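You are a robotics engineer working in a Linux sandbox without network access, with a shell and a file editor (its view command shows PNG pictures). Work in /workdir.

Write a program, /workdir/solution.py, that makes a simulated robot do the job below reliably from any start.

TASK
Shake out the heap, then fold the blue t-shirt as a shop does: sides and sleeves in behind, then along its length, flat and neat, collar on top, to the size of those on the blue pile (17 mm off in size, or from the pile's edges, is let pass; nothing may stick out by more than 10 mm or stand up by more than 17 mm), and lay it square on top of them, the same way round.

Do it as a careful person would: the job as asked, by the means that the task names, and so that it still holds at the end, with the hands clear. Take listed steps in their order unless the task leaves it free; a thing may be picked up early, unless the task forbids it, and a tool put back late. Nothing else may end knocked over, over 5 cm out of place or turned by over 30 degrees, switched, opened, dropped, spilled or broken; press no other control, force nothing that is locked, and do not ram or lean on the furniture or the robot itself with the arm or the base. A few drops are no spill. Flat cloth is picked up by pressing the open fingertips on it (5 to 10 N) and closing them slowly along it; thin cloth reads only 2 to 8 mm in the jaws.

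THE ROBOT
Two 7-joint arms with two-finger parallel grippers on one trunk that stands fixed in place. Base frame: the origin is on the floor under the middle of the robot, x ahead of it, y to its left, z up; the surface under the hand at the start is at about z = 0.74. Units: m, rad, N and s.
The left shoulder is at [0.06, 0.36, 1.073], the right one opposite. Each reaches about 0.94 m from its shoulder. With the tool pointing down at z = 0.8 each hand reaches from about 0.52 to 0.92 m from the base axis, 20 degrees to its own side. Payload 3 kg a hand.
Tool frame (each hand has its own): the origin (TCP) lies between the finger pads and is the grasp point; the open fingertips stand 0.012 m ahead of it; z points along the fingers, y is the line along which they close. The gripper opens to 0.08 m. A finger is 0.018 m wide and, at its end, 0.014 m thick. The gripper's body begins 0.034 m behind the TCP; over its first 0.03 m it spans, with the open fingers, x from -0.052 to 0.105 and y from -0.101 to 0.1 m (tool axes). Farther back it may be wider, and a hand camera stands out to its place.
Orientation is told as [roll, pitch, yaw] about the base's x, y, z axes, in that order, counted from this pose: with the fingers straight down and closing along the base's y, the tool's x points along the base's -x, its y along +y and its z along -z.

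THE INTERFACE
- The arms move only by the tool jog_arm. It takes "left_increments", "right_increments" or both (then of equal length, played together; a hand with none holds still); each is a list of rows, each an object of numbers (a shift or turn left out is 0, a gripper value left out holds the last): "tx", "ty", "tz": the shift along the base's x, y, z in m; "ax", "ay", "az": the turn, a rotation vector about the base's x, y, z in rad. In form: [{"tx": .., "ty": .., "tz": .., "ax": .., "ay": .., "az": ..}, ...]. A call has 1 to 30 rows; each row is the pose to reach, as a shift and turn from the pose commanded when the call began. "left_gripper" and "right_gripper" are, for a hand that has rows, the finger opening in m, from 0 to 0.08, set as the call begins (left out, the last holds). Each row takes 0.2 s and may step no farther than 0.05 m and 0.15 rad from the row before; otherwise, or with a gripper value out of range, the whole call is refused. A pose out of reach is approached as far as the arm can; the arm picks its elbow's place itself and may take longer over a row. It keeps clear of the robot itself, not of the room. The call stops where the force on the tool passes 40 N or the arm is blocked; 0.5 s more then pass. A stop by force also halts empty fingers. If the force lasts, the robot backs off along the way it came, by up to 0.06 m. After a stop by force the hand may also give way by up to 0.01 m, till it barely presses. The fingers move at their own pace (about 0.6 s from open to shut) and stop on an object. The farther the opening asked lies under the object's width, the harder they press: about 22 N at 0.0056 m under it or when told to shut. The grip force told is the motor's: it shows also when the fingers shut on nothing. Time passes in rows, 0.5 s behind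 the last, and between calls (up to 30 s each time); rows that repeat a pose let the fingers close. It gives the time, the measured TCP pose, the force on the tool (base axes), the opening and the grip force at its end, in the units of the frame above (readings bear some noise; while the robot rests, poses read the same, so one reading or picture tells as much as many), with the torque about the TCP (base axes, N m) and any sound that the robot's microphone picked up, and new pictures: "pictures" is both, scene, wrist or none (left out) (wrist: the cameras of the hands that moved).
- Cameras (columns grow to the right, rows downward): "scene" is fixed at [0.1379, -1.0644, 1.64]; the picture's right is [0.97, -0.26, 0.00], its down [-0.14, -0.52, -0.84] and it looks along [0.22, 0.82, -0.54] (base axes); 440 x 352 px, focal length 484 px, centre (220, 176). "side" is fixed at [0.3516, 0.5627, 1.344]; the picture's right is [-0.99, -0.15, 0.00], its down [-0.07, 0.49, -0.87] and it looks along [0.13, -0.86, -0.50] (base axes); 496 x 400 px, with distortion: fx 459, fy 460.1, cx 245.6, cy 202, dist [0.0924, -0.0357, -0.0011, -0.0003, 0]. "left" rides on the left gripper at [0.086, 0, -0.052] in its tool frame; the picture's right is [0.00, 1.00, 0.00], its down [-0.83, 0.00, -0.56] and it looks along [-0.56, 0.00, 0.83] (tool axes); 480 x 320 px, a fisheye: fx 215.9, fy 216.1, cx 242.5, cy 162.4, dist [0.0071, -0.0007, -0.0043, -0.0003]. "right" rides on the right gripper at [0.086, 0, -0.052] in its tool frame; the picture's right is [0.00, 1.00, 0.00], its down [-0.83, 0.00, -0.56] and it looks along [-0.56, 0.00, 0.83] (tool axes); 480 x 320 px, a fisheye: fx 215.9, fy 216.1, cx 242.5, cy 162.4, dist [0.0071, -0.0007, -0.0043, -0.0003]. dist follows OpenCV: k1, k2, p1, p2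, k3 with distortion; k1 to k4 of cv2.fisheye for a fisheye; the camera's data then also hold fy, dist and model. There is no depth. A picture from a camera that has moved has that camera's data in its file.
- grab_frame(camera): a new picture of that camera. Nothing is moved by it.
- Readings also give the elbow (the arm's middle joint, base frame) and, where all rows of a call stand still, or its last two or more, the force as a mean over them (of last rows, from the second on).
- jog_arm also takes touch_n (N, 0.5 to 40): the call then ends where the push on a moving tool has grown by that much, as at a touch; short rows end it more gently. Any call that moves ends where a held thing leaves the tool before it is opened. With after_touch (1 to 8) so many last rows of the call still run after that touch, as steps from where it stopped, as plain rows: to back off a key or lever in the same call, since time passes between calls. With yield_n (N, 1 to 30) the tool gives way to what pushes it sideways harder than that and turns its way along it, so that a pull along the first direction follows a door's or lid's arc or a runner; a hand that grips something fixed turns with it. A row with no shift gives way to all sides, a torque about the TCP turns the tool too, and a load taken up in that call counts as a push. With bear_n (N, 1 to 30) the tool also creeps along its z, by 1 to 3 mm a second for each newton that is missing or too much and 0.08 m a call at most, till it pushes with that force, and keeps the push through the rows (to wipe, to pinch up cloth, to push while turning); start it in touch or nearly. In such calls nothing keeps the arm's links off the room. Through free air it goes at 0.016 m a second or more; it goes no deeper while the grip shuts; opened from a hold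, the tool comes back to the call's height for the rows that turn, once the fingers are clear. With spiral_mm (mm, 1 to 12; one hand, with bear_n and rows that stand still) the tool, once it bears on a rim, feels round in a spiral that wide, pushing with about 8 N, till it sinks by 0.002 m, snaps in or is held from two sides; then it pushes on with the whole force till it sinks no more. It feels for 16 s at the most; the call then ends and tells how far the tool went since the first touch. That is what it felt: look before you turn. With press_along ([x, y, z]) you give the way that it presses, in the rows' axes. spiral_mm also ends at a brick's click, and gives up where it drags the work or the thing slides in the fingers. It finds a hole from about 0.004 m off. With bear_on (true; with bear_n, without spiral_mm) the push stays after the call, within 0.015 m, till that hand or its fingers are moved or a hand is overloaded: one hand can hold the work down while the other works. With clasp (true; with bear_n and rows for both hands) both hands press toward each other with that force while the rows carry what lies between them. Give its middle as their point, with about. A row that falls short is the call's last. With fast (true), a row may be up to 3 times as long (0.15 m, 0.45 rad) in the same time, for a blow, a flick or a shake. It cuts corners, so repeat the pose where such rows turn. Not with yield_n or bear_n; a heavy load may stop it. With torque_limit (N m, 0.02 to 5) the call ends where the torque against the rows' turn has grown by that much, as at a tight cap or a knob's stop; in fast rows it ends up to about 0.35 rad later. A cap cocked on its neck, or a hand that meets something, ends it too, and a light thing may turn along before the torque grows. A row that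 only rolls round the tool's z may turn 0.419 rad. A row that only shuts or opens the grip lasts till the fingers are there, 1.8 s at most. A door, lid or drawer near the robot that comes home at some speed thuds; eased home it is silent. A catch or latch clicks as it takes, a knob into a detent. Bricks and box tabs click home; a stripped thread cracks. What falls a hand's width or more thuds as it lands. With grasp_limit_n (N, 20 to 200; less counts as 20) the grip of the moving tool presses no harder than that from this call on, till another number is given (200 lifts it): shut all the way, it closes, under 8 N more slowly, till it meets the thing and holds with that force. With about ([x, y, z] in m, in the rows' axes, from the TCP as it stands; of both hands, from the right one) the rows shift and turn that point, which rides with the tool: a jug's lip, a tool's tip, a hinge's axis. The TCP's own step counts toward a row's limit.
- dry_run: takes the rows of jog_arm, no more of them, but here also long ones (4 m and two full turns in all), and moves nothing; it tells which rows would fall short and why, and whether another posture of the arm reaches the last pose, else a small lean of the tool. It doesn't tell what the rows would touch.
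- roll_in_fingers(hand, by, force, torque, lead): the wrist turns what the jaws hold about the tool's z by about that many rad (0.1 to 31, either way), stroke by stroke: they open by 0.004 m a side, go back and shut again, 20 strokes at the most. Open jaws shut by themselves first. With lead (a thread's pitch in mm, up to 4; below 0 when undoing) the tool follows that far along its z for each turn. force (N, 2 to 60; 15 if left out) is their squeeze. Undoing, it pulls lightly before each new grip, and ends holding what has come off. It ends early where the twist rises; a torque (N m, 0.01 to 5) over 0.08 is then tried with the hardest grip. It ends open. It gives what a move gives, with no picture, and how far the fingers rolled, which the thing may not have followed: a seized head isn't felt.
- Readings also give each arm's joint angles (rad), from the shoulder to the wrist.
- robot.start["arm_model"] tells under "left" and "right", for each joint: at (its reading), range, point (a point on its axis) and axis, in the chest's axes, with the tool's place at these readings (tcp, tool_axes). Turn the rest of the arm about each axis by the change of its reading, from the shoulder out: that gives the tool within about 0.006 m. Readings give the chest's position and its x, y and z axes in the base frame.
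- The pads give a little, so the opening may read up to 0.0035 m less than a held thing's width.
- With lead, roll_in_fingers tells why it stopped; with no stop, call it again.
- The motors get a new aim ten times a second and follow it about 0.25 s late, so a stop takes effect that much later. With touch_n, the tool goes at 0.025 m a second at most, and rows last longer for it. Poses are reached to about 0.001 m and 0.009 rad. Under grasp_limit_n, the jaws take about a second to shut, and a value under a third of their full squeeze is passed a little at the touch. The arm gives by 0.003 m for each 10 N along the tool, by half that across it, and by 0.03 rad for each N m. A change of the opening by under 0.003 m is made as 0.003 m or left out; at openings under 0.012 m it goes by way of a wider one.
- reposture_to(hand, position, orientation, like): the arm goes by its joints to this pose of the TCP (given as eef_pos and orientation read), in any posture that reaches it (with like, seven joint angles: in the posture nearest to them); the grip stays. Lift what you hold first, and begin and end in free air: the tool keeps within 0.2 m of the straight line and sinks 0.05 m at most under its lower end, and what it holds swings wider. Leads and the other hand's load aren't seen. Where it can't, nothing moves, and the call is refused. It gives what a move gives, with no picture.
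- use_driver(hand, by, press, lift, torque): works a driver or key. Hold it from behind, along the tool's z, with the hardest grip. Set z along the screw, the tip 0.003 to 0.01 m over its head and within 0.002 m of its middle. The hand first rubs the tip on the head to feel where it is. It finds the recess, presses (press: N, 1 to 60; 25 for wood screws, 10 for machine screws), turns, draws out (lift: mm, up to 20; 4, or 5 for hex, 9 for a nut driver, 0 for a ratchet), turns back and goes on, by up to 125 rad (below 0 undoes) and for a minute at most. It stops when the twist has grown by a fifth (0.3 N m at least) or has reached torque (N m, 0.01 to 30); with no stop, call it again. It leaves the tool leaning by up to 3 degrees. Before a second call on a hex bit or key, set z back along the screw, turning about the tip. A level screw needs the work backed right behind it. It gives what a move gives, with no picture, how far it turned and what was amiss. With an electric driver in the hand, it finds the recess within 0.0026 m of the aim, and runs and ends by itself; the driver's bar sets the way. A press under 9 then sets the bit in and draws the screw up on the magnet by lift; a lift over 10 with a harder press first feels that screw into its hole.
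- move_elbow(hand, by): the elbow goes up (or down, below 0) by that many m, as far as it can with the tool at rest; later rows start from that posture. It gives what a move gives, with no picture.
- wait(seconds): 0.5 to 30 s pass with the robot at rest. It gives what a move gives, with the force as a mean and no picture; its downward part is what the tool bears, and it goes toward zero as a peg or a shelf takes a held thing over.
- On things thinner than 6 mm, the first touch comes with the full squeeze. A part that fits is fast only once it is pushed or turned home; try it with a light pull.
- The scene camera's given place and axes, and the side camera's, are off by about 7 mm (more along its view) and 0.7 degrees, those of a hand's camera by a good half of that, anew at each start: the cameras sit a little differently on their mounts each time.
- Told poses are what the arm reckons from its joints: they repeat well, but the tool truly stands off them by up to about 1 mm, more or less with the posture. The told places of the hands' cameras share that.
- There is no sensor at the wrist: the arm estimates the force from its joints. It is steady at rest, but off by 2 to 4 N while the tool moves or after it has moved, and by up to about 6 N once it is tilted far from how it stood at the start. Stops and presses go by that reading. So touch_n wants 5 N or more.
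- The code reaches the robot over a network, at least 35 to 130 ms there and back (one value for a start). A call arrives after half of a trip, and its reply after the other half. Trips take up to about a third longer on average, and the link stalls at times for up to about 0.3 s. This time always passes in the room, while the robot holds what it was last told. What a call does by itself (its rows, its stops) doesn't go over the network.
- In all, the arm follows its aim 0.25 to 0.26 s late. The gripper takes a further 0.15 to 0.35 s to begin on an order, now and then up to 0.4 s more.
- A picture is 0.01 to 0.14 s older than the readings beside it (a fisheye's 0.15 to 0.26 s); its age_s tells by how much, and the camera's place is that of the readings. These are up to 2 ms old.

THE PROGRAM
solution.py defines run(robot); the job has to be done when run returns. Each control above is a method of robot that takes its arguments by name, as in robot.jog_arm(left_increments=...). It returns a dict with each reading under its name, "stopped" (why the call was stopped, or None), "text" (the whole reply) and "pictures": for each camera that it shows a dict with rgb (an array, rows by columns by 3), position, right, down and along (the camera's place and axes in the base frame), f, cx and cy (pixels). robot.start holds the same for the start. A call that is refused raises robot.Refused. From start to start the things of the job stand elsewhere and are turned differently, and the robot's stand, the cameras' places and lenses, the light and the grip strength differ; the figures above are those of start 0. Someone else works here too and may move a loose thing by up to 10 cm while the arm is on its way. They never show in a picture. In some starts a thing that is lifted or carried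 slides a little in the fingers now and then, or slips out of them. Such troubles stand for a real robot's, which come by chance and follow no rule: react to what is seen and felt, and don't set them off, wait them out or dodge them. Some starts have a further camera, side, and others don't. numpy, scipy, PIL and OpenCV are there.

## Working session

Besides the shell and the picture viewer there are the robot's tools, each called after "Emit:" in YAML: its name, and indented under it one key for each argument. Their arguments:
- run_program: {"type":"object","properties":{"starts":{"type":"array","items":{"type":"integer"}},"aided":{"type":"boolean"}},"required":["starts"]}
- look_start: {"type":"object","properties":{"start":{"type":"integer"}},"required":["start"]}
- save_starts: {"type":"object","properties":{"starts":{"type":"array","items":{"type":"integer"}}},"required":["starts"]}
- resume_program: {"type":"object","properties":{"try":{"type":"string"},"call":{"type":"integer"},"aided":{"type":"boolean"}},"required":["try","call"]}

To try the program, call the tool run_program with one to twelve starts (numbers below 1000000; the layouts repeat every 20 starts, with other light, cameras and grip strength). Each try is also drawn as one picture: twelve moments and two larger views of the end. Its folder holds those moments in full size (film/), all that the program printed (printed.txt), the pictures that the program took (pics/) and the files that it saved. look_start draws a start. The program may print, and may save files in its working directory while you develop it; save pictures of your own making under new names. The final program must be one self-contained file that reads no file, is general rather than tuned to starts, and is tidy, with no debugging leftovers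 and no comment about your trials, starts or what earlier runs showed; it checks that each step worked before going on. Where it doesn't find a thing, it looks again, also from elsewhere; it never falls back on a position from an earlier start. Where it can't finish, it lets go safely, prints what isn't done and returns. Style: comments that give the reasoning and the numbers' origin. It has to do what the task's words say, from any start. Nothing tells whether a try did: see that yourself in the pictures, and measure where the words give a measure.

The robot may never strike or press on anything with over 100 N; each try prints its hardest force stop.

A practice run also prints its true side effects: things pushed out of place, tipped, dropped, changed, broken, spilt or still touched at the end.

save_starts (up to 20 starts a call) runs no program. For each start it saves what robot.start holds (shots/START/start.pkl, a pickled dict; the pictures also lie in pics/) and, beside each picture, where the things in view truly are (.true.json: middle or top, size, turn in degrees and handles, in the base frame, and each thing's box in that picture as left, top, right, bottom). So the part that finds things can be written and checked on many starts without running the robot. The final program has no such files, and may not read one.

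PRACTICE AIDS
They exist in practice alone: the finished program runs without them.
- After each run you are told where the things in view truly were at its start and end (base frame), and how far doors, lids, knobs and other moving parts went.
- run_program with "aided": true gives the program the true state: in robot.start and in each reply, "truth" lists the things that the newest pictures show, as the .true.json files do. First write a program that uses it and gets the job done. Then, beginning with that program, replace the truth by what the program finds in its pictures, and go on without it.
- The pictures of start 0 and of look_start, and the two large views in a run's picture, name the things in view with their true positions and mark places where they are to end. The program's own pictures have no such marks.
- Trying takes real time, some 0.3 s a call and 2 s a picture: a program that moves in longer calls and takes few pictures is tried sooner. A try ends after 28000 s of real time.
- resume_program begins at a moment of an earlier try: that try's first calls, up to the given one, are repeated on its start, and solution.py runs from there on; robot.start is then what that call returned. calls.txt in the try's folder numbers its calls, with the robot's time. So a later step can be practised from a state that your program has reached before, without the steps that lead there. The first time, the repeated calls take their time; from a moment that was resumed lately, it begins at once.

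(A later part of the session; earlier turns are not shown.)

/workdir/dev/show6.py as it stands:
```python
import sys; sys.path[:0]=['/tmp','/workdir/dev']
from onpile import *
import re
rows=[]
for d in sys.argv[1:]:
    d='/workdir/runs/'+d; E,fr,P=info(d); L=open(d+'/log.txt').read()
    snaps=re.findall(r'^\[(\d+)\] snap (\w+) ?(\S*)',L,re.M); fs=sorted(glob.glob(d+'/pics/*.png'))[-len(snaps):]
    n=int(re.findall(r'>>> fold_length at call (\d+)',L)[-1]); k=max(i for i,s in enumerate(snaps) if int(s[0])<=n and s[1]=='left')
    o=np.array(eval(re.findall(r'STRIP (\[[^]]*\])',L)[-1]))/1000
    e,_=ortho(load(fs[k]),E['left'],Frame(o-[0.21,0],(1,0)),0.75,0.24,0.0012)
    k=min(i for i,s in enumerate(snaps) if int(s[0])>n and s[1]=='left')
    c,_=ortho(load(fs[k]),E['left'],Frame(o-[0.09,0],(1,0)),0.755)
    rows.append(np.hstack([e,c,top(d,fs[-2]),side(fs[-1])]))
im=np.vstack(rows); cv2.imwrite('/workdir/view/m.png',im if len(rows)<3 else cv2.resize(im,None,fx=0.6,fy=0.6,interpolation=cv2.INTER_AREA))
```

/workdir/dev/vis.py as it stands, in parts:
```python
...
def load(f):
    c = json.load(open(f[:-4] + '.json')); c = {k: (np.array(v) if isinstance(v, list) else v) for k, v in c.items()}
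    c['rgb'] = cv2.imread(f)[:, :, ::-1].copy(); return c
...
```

View /workdir/view/a.png

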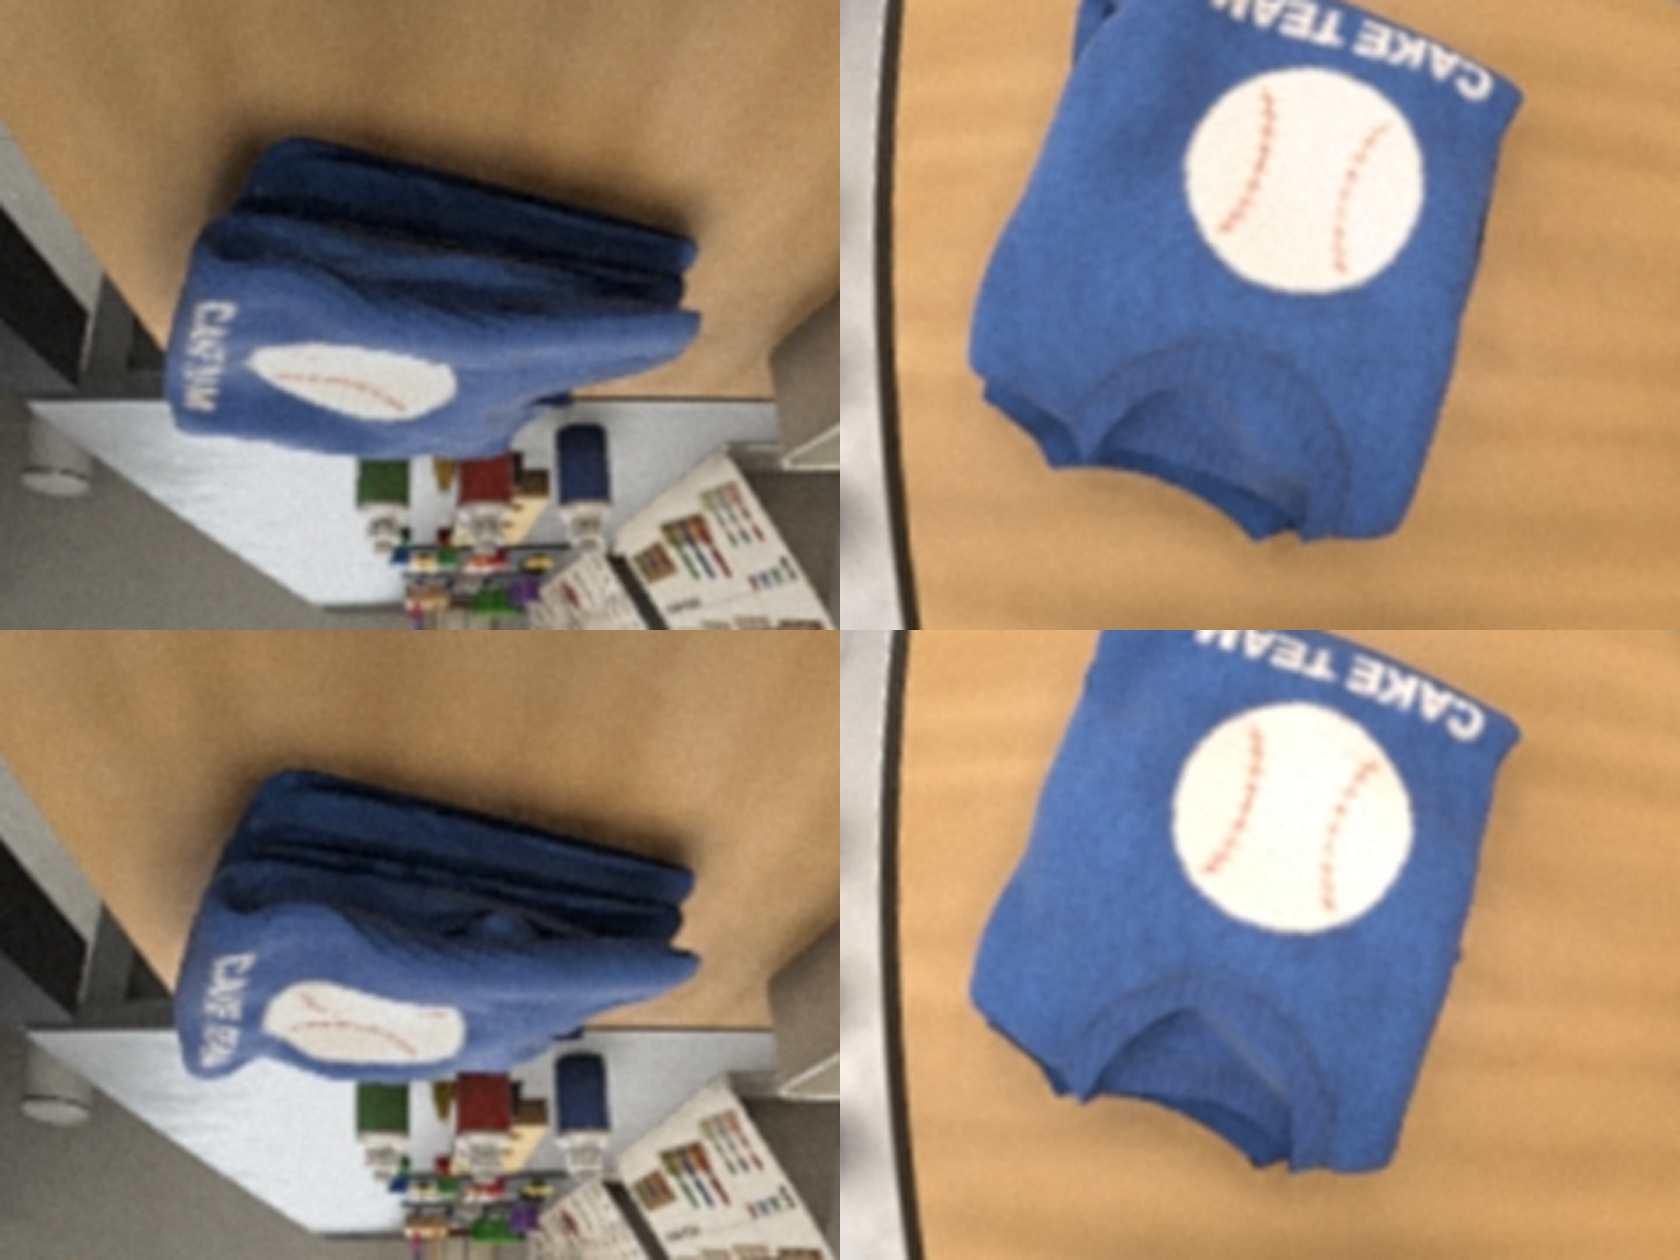

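View /workdir/runs/027_start6/film.png

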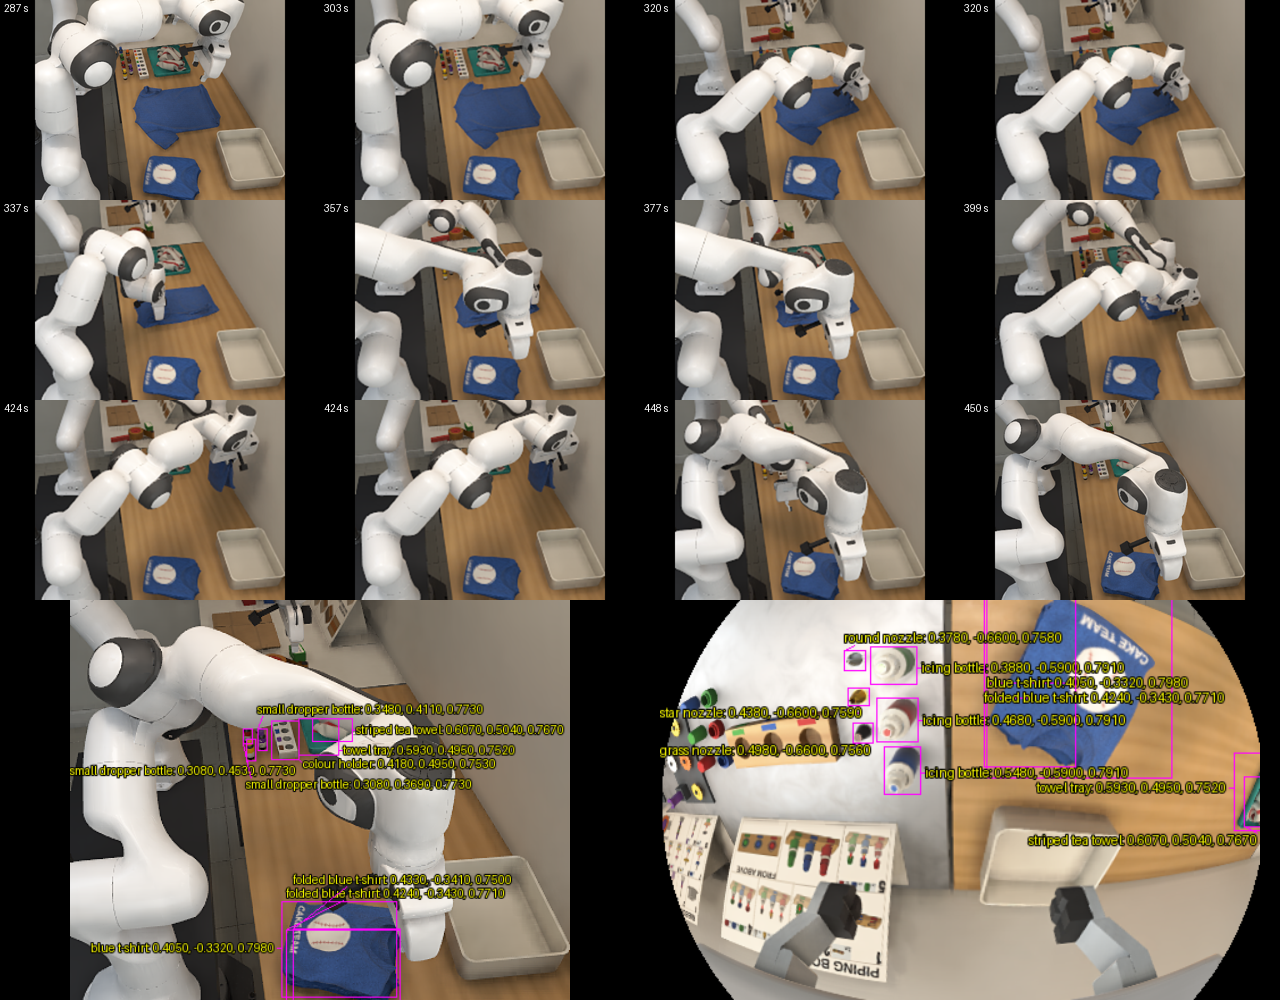

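```bash
cd /workdir; for d in runs/02[1-7]_start*; do echo $d $(grep -E "VIEWS|>>> stack|>>> fold_length|>>> fold_side|TRUTH.*\"blue t-shirt\"" $d/log.txt | sed -E 's/.*"top_z": ([0-9.]+).*/\1/; s/ at call.*//; s/>>> //' | uniq | awk '/fold_side/{f=1} f' | tr '\n' ' '); done
```

```text
runs/021_start0
runs/021_start1
runs/021_start10
runs/021_start11
runs/021_start2
runs/021_start3 fold_side 0.785 0.779 fold_side 0.779 fold_length stack 0.793 VIEWS laid 187 0.822 VIEWS patted 198 0.82
runs/021_start4
runs/021_start5
runs/021_start6 fold_side 0.784 fold_side 0.784 0.783 fold_length stack 0.801 VIEWS laid 233 0.821 VIEWS patted 244 0.82
runs/021_start7
runs/021_start8 fold_side 0.769 0.78 fold_side 0.78 0.783 fold_length 0.848
runs/021_start9
runs/022_start3
runs/023_start6
runs/024_start3
runs/025_start6 fold_sides 0.761 fold_side 0.772 0.773 fold_side 0.775 0.781
runs/026_start6 fold_sides 0.762 fold_side 0.776 0.777 fold_side 0.777 0.779 fold_length 0.778 stack 0.778 VIEWS laid 90 0.818
runs/027_start6 fold_sides 0.76 fold_side 0.775 0.787 fold_side 0.785 fold_length 0.781 stack 0.781 VIEWS laid 92 0.821
```

```bash
cd /workdir; grep -E "FRAME|FLANK|OVER|STRIP|FOLD|fold_over|arc<" runs/027_start6/log.txt | cut -c1-230; cat dev/maps.py; python3 - <<'E'
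import numpy as np,cv2,glob
rows=[]
for d in ('026_start6','027_start6'):
    ims=[]
    for f in sorted(glob.glob(f'/workdir/runs/{d}/map_*.npz'))[1:6]:
        im=np.load(f)['im'][40:330,250:530][::-1,::-1]
        ims.append(cv2.resize(im,None,fx=1.35,fy=1.35,interpolation=cv2.INTER_CUBIC))
    rows.append(np.hstack(ims))
cv2.imwrite('/workdir/view/a.png',np.vstack(rows))
E
```

```text
    FRAME 10 [744, 55] -0.1 {}
    FLANK 1 [143, 159, 159, 159, 159, 159, 159, 159, 205, 227, 243, 231, 187, 123]
    FLANK -1 [161, 159, 157, 157, 157, 157, 159, 159, 169, 183, 195, 197, 177, 129]
    FRAME 17 [745, 56] -0.7 {}
    FLANK 1 [147, 157, 157, 158, 158, 158, 159, 159, 211, 232, 246, 230, 185, 121]
    FLANK -1 [159, 157, 155, 156, 158, 160, 159, 161, 217, 238, 246, 222, 183, 125]
[19] pinch<fold_over<fold_side  t=306.5 real=57 R[0.708, -0.087, 0.758, 0.513, -0.207, -0.114] w=0.0301 F=[1.0, 0.8, 0.1] 
[20] pinch<fold_over<fold_side  t=307.9 real=66 R[0.708, -0.087, 0.758, 0.513, -0.203, -0.111] w=0.0301 F=[1.0, 1.1, 7.2] 
[21] pinch<fold_over<fold_side  t=313.4 real=99 R[0.708, -0.087, 0.758, 0.515, -0.199, -0.109] w=0.004 F=[0.3, 2.1, 7.1] 
[22] arc<fold_over<fold_side  t=317.2 real=117 R[0.699, 0.019, 0.764, 0.508, -0.007, -0.008] w=0.0031 F=[0.7, 0.2, 1.2] 
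[23] release<fold_over<fold_side  t=318.4 real=125 R[0.699, 0.019, 0.763, 0.508, -0.009, -0.009] w=0.0301 F=[0.2, 1.4, -0.3] 
[24] release<fold_over<fold_side  t=320.1 real=136 R[0.699, 0.034, 0.833, 0.51, -0.009, -0.009] w=0.0301 F=[0.2, -0.4, -1.6] 
    OVER line 91
    FRAME 28 [753, 54] -0.5 {1: 91}
    FLANK 1 [62, 73, 79, 83, 93, 104, 114, 170, 202, 229, 221, 197, 161, 117]
    FLANK -1 [160, 156, 155, 155, 157, 160, 160, 162, 212, 235, 245, 231, 193, 135]
[30] pinch<fold_over<fold_side  t=326.4 real=148 R[0.446, -0.123, 0.759, -0.005, -0.004, -0.004] w=0.0301 F=[0.0, 0.4, -0.2] 
[31] pinch<fold_over<fold_side  t=327.7 real=153 R[0.447, -0.123, 0.755, -0.005, 0.0, 0.0] w=0.0301 F=[-2.3, 0.9, 9.0] 
[32] pinch<fold_over<fold_side  t=333.3 real=180 R[0.447, -0.123, 0.755, -0.007, 0.0, 0.0] w=0.0025 F=[-0.2, -1.4, 7.2] 
[33] arc<fold_over<fold_side  t=337.1 real=200 R[0.428, 0.037, 0.767, -0.007, -0.003, -0.004] w=0.0025 F=[1.3, 0.2, -0.4] 
[34] release<fold_over<fold_side  t=338.2 real=207 R[0.428, 0.037, 0.767, -0.007, -0.003, -0.004] w=0.0304 F=[1.4, 0.2, -0.5] 
[35] release<fold_over<fold_side  t=339.4 real=214 R[0.429, 0.036, 0.837, -0.007, -0.003, -0.004] w=0.0304 F=[1.3, 0.4, -0.9] 
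    OVER line 100
    FRAME 39 [754, 55] -0.3 {1: 91}
    FLANK 1 [61, 74, 78, 84, 88, 92, 96, 98, 99, 97, 97, 97, 101, 101]
    FLANK -1 [157, 155, 154, 156, 158, 160, 160, 162, 211, 235, 245, 231, 193, 141]
[41] pinch<fold_over<fold_side  t=346.0 real=229 L[0.734, 0.199, 0.759, -0.004, 0.006, 0.005] w=0.0301 F=[-2.0, 0.3, 0.4] 
[42] pinch<fold_over<fold_side  t=347.4 real=235 L[0.734, 0.199, 0.756, -0.005, 0.007, 0.002] w=0.0298 F=[-1.1, 1.0, 6.4] 
[43] pinch<fold_over<fold_side  t=352.9 real=265 L[0.734, 0.199, 0.756, 0.002, 0.007, -0.002] w=0.004 F=[-0.8, 0.2, 6.8] 
[44] arc<fold_over<fold_side  t=356.7 real=285 L[0.723, 0.094, 0.764, -0.007, -0.005, 0.004] w=0.0037 F=[-0.8, 0.1, 4.3] 
[45] release<fold_over<fold_side  t=357.9 real=292 L[0.722, 0.094, 0.764, -0.007, -0.005, 0.004] w=0.0295 F=[0.2, 1.2, 1.0] 
[46] release<fold_over<fold_side  t=359.6 real=302 L[0.722, 0.079, 0.833, -0.007, -0.005, 0.004] w=0.0295 F=[-0.3, -0.6, 0.6] 
    OVER line 91
    FRAME 50 [757, 68] 0.7 {1: 91, -1: 91}
    FLANK 1 [70, 79, 85, 91, 94, 98, 102, 103, 103, 101, 100, 100, 104, 103]
    FLANK -1 [78, 85, 91, 97, 106, 114, 122, 129, 201, 227, 222, 202, 170, 125]
[52] pinch<fold_over<fold_side  t=365.9 real=318 L[0.449, 0.235, 0.758, -0.515, -0.071, 0.04] w=0.0304 F=[-1.0, 0.6, 1.7] 
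[53] pinch<fold_over<fold_side  t=367.9 real=332 L[0.45, 0.234, 0.755, -0.513, -0.068, 0.038] w=0.0295 F=[-0.7, 1.3, 4.5] 
[54] pinch<fold_over<fold_side  t=373.5 real=367 L[0.45, 0.234, 0.755, -0.513, -0.064, 0.034] w=0.0031 F=[-0.7, 0.4, 6.9] 
[55] arc<fold_over<fold_side  t=377.2 real=394 L[0.433, 0.078, 0.767, -0.515, -0.004, 0.001] w=0.0031 F=[-1.1, 0.8, 1.7] 
[56] release<fold_over<fold_side  t=378.4 real=400 L[0.433, 0.078, 0.767, -0.515, -0.004, 0.001] w=0.0301 F=[-1.2, 0.6, 1.5] 
[57] release<fold_over<fold_side  t=379.7 real=405 L[0.432, 0.079, 0.838, -0.516, -0.002, 0.006] w=0.0301 F=[-1.2, 0.1, 0.5] 
    OVER line 92
    FRAME 64 [759, 71] 1.3 {1: 91, -1: 91}
    FLANK 1 [69, 80, 88, 93, 97, 100, 103, 105, 106, 103, 101, 100, 99, 101]
    FLANK -1 [65, 66, 66, 69, 72, 72, 73, 74, 72, 71, 72, 75, 77, 80]
    STRIP [759, 61] width 176 [144, 150, 154, 160, 166, 169, 171, 174, 177, 179, 180, 179, 177, 175, 173, 175, 175, 177]
[69] arc<fold_length  t=398.9 real=481 L[0.722, 0.135, 0.779, -1.537, 0.003, -0.235] w=0.0028 F=[-2.4, 0.3, 0.7] R[0.726, -0.016, 0.778, 1.606, -0.011, 0.232] w=0.005 F=[0.6, 0.5, 1.4] 
    FOLD [565, 50] 6.2 width 174 at v [4, 194]
import sys,glob; sys.path[:0]=['/tmp','/workdir/dev']
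from dv import *
# maps.py run width start...  : one row per start of its look maps
run=sys.argv[1]; w=int(sys.argv[2]); rows=[]
for s in sys.argv[3:]:
    ims=[]
    sel=None
    if ':' in s: s,sel=s.split(':')
    fs=sorted(glob.glob(f'/workdir/runs/{run}_start{s}/map_*.npz'))
    if sel: fs=[fs[int(i)] for i in sel.split(',')]
    for f in fs:
        d=np.load(f); e=float(d['edge']); m=float(d['middle'])
        p=Pic(d['im'][...,::-1],(e-0.02,e+0.64),(m-0.33,m+0.33),2); p.mask(d['shirt'],(0,255,0)); p.mask(d['things'],(0,0,255))
        im=cv2.resize(p.im,(w,w),interpolation=cv2.INTER_AREA); cv2.putText(im,f's{s} {f[-7:-4]}',(2,12),0,0.45,(0,255,255),1); ims.append(im)
    rows.append(ims)
if len(rows)==1 or max(map(len,rows))==1:
    mont(sum(rows,[]),'/workdir/view/m.png',max(1,1800//w),w)
else:
    n=max(map(len,rows)); cv2.imwrite('/workdir/view/m.png',np.vstack([np.hstack(r+[np.zeros((w,w,3),np.uint8)]*(n-len(r))) for r in rows]))
```

View /workdir/view/a.png

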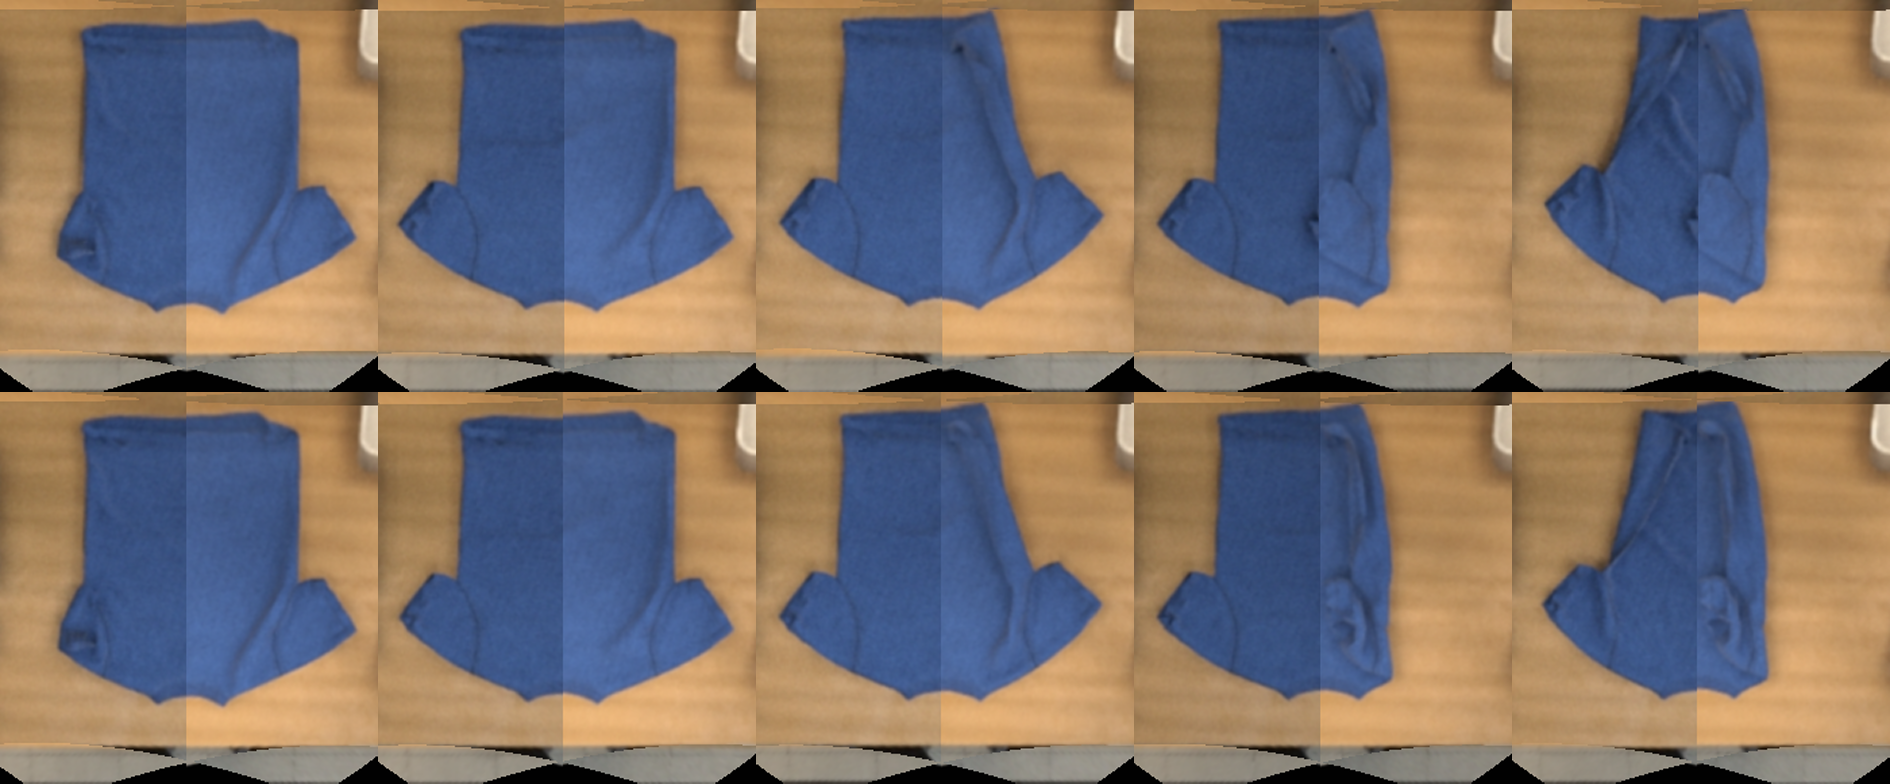

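```bash
cd /workdir; for d in 021_start6 026_start6; do echo == $d; sed -n '/def fold_length/,/# ---- dev/p' runs/$d/solution.py | grep -v '^$' | head -48 | grep -E "carry|release|arc|pinch_across"; done; sed -n '/def fold_side(/,/def draw_in/p' runs/026_start6/solution.py; grep -E "stack|release" runs/027_start6/log.txt | tail -12 | cut -c1-250; python3 dev/show6.py 026_start6 027_start6 2>&1 | tail -2; for d in 021_start3 021_start6; do grep -E "TRUTH.*(\"blue t-shirt|folded)" runs/$d/log.txt | tail -3 | cut -c1-330; done
```

```text
== 021_start6
        self.pinch_across(frame.at(0, 0.385), course, width, 0.005)
        self.arc(self.hold_poses(np.r_[frame.at(0, 0.028), TABLE + 0.04, course, width - 0.028], NARROW))
        self.release(HANDS, -0.02 * frame.along)
        self.pinch_across(fold.at(0, 0.017), course, width, 0.007)
        self.carry(*(start + np.r_[0.17 * (1 - np.cos(angle)) * fold.along, 0.3 * np.sin(angle), 0, 0]
        self.carry(np.r_[pile.at(0, 0.135), top + 0.27, course, span], splay=NARROW, step=0.03, rest=5)
        self.carry(np.r_[pile.at(0, -0.095), top + 0.03, course, span], splay=NARROW, step=0.02)
        self.release(HANDS)
== 026_start6
        span = self.pinch_across(frame.at(0, 0.385), course, width, 0.005)
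        self.arc(self.hold_poses(np.r_[frame.at(0, 0.05), TABLE + 0.04, course, span], NARROW))
        self.release(HANDS, -0.02 * frame.along)
        span = self.pinch_across(fold.at(0, 0.017), bearing(fold.along), width, 0.007)
        self.carry(*(start + np.r_[0.17 * (1 - np.cos(angle)) * fold.along, 0.3 * np.sin(angle), 0, 0]
        self.carry(np.r_[pile.at(0, 0.135), top + 0.27, course, span], splay=NARROW, step=0.03, rest=5)
        self.carry(np.r_[pile.at(0, -0.095), top + 0.03, course, span], splay=NARROW, step=0.02)
        self.release(HANDS)
    def fold_side(self, frame, side, half_widths):
        """Folds in one side, by its hem corner and then by its sleeve; gives the shirt's frame after that.

        The pinch and the stroke after it bring a fold some 0.009 m inside the line that the hand is
        mirrored in. That is left so at the hem, which then hides under the collar half. Pulling the
        sleeve toward the collar keeps the side seam taut, and so the fold straight.
        """
        outward = side * frame.across
        corner = farthest(outline(self.table.shirt), outward - frame.along)
        self.fold_over(frame, just_inside(self.table.shirt, corner), self.width / 2, 0.01, 0.028)
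        frame = self.track(frame, half_widths)
        line, height = self.width / 2 + 0.009, 0.033
        if -side in half_widths:
            # The second fold makes up for what the first has missed by, and ends on top of its sleeve.
            missed = np.median(flank(self.table.shirt, frame, -side, STATIONS[STATIONS > 0.22])) - self.width / 2
            line, height = line + 0.002 - np.clip(missed, -0.008, 0.008), 0.043
        rim = outline(self.table.shirt)
        tip = farthest(rim[frame.local(rim)[1] > 0.27], outward + 0.3 * frame.along)
        self.fold_over(frame, just_inside(self.table.shirt, tip), line, 0.018, height)
        return self.track(frame, half_widths)

    def draw_in(self, frame, side, v, reach, excess):
[71] release<fold_length  t=402.1 real=502 L[0.741, 0.135, 0.848, -1.537, 0.003, -0.235] w=0.0298 F=[0.0, 0.8, -0.2] R[0.746, -0.016, 0.846, 1.607, -0.013, 0.23] w=0.0298 F=[0.9, 0.1, 0.6] 
>>> stack at call 74 t=404.9
[82] go<measure_pile<stack  t=412.0 real=524 L[0.45, 0.42, 1.08, 0.004, -0.001, -0.002] w=0.08 F=[-1.1, 0.4, 0.8] R[0.483, -0.331, 0.999, 0.005, -0.389, 0.005] w=0.0797 F=[-0.4, -0.7, -0.3] 
[83] snap right picture<measure_pile<stack
[85] pinch<pinch_across<stack  t=416.5 real=536 L[0.574, 0.127, 0.766, -1.461, 0.012, -0.104] w=0.04 F=[-0.2, 0.1, -0.4] R[0.59, -0.022, 0.766, 1.677, -0.009, 0.1] w=0.0397 F=[0.6, 0.0, -0.6] 
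[86] pinch<pinch_across<stack  t=417.9 real=544 L[0.574, 0.126, 0.762, -1.461, 0.014, -0.104] w=0.04 F=[-1.5, 0.7, 7.2] R[0.59, -0.021, 0.76, 1.676, -0.002, 0.101] w=0.0397 F=[0.1, 0.2, 7.0] 
[87] pinch<pinch_across<stack  t=419.2 real=555 L[0.574, 0.125, 0.761, -1.459, 0.014, -0.104] w=0.0071 F=[-1.0, 1.0, 5.6] R[0.59, -0.02, 0.761, 1.685, -0.007, 0.107] w=0.0081 F=[1.7, 0.4, 7.4] 
[88] carry<stack  t=424.0 real=590 L[0.742, 0.144, 1.058, -1.457, 0.027, -0.235] w=0.0071 F=[-2.1, 0.7, 0.2] R[0.759, -0.003, 1.057, 1.671, 0.064, 0.28] w=0.0074 F=[0.9, 1.4, 0.1] 
[89] carry<stack  t=429.2 real=627 L[0.576, -0.314, 1.052, -1.897, 0.142, -0.515] w=0.0068 F=[-0.3, 1.1, -1.6] R[0.528, -0.456, 1.052, 1.252, 0.076, 0.229] w=0.0074 F=[0.5, 0.5, -0.5] 
[90] carry<stack  t=433.2 real=668 L[0.364, -0.243, 0.813, -1.894, -0.079, -0.228] w=0.0065 F=[-0.4, 0.3, -0.1] R[0.316, -0.386, 0.812, 1.248, 0.029, 0.226] w=0.0074 F=[1.3, 1.0, -0.2] 
[91] release<stack  t=438.8 real=715 L[0.364, -0.243, 0.813, -1.894, -0.08, -0.225] w=0.0295 F=[-0.1, 1.7, -1.2] R[0.316, -0.386, 0.812, 1.249, 0.03, 0.235] w=0.0304 F=[1.1, 0.3, -0.3] 
[92] release<stack  t=440.1 real=724 L[0.364, -0.243, 0.882, -1.892, -0.079, -0.226] w=0.0295 F=[-0.8, -1.3, -0.3] R[0.316, -0.386, 0.883, 1.247, -0.012, 0.229] w=0.0304 F=[0.6, -0.7, -1.2] 
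s/026_start6 top 0.818 corners u,v [[-89, -114], [-91, 70], [103, 80], [92, -113]] neck [18. 84.] centre [  3. -23.] 0.796
s/027_start6 top 0.821 corners u,v [[-81, -109], [-95, 74], [98, 85], [88, -107]] neck [14. 85.] centre [  4. -22.] 0.798
   TRUTH {"name": "blue t-shirt", "centre": [0.568, -0.279, 0.792], "corners": [[0.472, -0.385, 0.797], [0.603, -0.41, 0.779], [0.705, -0.236, 0.777], [0.489, -0.168, 0.786]], "top_z": 0.82, "own_corners": [[0.629, -0.275, 0.796], [0.586, -0.4, 0.747], [0.535, -0.353, 0.797], [0.605, -0.288, 0.787]], "lies_open": 0.32, "neck": [
   TRUTH {"name": "folded blue t-shirt", "centre": [0.574, -0.303, 0.771], "size": [0.189, 0.229, 0.021], "yaw": -104.0, "tilt": 0, "foot_top_z": [0.761, 0.782]}
   TRUTH {"name": "folded blue t-shirt", "centre": [0.584, -0.304, 0.75], "size": [0.189, 0.229, 0.021], "yaw": -106.0, "tilt": 0, "foot_top_z": [0.738, 0.762]}
   TRUTH {"name": "blue t-shirt", "centre": [0.404, -0.332, 0.795], "corners": [[0.285, -0.406, 0.789], [0.469, -0.457, 0.791], [0.545, -0.31, 0.8], [0.345, -0.209, 0.799]], "top_z": 0.82, "own_corners": [[0.48, -0.312, 0.803], [0.444, -0.414, 0.791], [0.459, -0.334, 0.796], [0.394, -0.331, 0.786]], "lies_open": 0.31, "neck": [0
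   TRUTH {"name": "folded blue t-shirt", "centre": [0.424, -0.343, 0.771], "size": [0.189, 0.229, 0.021], "yaw": -109.0, "tilt": 0, "foot_top_z": [0.761, 0.782]}
   TRUTH {"name": "folded blue t-shirt", "centre": [0.433, -0.341, 0.75], "size": [0.189, 0.229, 0.021], "yaw": -112.0, "tilt": 0, "foot_top_z": [0.738, 0.762]}
```

```bash
cd /workdir; grep -E "TRUTH.*\"blue t-shirt|FRAME" runs/027_start6/log.txt | uniq | cut -c1-400; grep PILE runs/027_start6/log.txt
```

```text
   TRUTH {"name": "blue t-shirt", "centre": [0.526, 0.054, 0.744], "corners": [[0.4, 0.254, 0.75], [0.428, -0.189, 0.749], [0.719, -0.099, 0.752], [0.738, 0.212, 0.751]], "top_z": 0.784, "own_corners": [[0.723, 0.22, 0.75], [0.708, -0.072, 0.751], [0.421, -0.181, 0.75], [0.417, 0.222, 0.769]], "lies_open": 0.93, "neck": [0.329, 0.052, 0.742]}
    FRAME 10 [744, 55] -0.1 {}
   TRUTH {"name": "blue t-shirt", "centre": [0.528, 0.059, 0.744], "corners": [[0.428, 0.295, 0.745], [0.428, -0.189, 0.749], [0.718, -0.099, 0.754], [0.738, 0.212, 0.751]], "top_z": 0.76, "own_corners": [[0.723, 0.22, 0.75], [0.707, -0.071, 0.751], [0.421, -0.18, 0.75], [0.441, 0.291, 0.746]], "lies_open": 0.96, "neck": [0.333, 0.063, 0.742]}
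    FRAME 17 [745, 56] -0.7 {}
   TRUTH {"name": "blue t-shirt", "centre": [0.534, 0.067, 0.745], "corners": [[0.322, 0.115, 0.742], [0.465, -0.172, 0.749], [0.762, 0.009, 0.742], [0.447, 0.306, 0.744]], "top_z": 0.775, "own_corners": [[0.733, 0.216, 0.749], [0.703, 0.036, 0.764], [0.456, -0.165, 0.75], [0.442, 0.289, 0.745]], "lies_open": 0.85, "neck": [0.335, 0.06, 0.742]}
    FRAME 28 [753, 54] -0.5 {1: 91}
   TRUTH {"name": "blue t-shirt", "centre": [0.532, 0.082, 0.747], "corners": [[0.428, 0.292, 0.745], [0.353, -0.042, 0.745], [0.751, -0.003, 0.747], [0.742, 0.214, 0.753]], "top_z": 0.787, "own_corners": [[0.733, 0.216, 0.749], [0.698, 0.038, 0.763], [0.458, 0.016, 0.753], [0.441, 0.289, 0.746]], "lies_open": 0.74, "neck": [0.337, 0.058, 0.742]}
    FRAME 39 [754, 55] -0.3 {1: 91}
   TRUTH {"name": "blue t-shirt", "centre": [0.535, 0.079, 0.748], "corners": [[0.403, 0.239, 0.75], [0.353, -0.041, 0.746], [0.764, 0.014, 0.742], [0.753, 0.145, 0.751]], "top_z": 0.785, "own_corners": [[0.715, 0.095, 0.76], [0.698, 0.042, 0.762], [0.46, 0.017, 0.753], [0.46, 0.277, 0.745]], "lies_open": 0.67, "neck": [0.339, 0.059, 0.742]}
    FRAME 50 [757, 68] 0.7 {1: 91, -1: 91}
   TRUTH {"name": "blue t-shirt", "centre": [0.534, 0.056, 0.75], "corners": [[0.351, 0.141, 0.751], [0.352, -0.036, 0.745], [0.753, 0.003, 0.747], [0.751, 0.14, 0.762]], "top_z": 0.785, "own_corners": [[0.714, 0.089, 0.759], [0.698, 0.042, 0.762], [0.461, 0.018, 0.753], [0.429, 0.127, 0.767]], "lies_open": 0.5, "neck": [0.341, 0.064, 0.742]}
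    FRAME 64 [759, 71] 1.3 {1: 91, -1: 91}
   TRUTH {"name": "blue t-shirt", "centre": [0.659, 0.064, 0.757], "corners": [[0.562, 0.14, 0.751], [0.576, -0.03, 0.764], [0.764, -0.021, 0.751], [0.752, 0.167, 0.764]], "top_z": 0.781, "own_corners": [[0.706, 0.086, 0.757], [0.688, 0.047, 0.755], [0.687, 0.049, 0.754], [0.655, 0.158, 0.756]], "lies_open": 0.26, "neck": [0.767, 0.088, 0.742]}
   TRUTH {"name": "blue t-shirt", "centre": [0.405, -0.332, 0.798], "corners": [[0.295, -0.384, 0.806], [0.463, -0.457, 0.785], [0.536, -0.278, 0.798], [0.351, -0.225, 0.797]], "top_z": 0.821, "own_corners": [[0.472, -0.339, 0.8], [0.44, -0.357, 0.797], [0.436, -0.349, 0.787], [0.459, -0.26, 0.793]], "lies_open": 0.26, "neck": [0.509, -0.357, 0.783]}
    PILE {"origin": [0.4242, -0.3424], "along": [0.9483, -0.3173], "across": [0.3173, 0.9483], "width": 0.1764, "length": 0.2156, "top": 0.7762, "emblem": [0.3939, -0.3307]}
```

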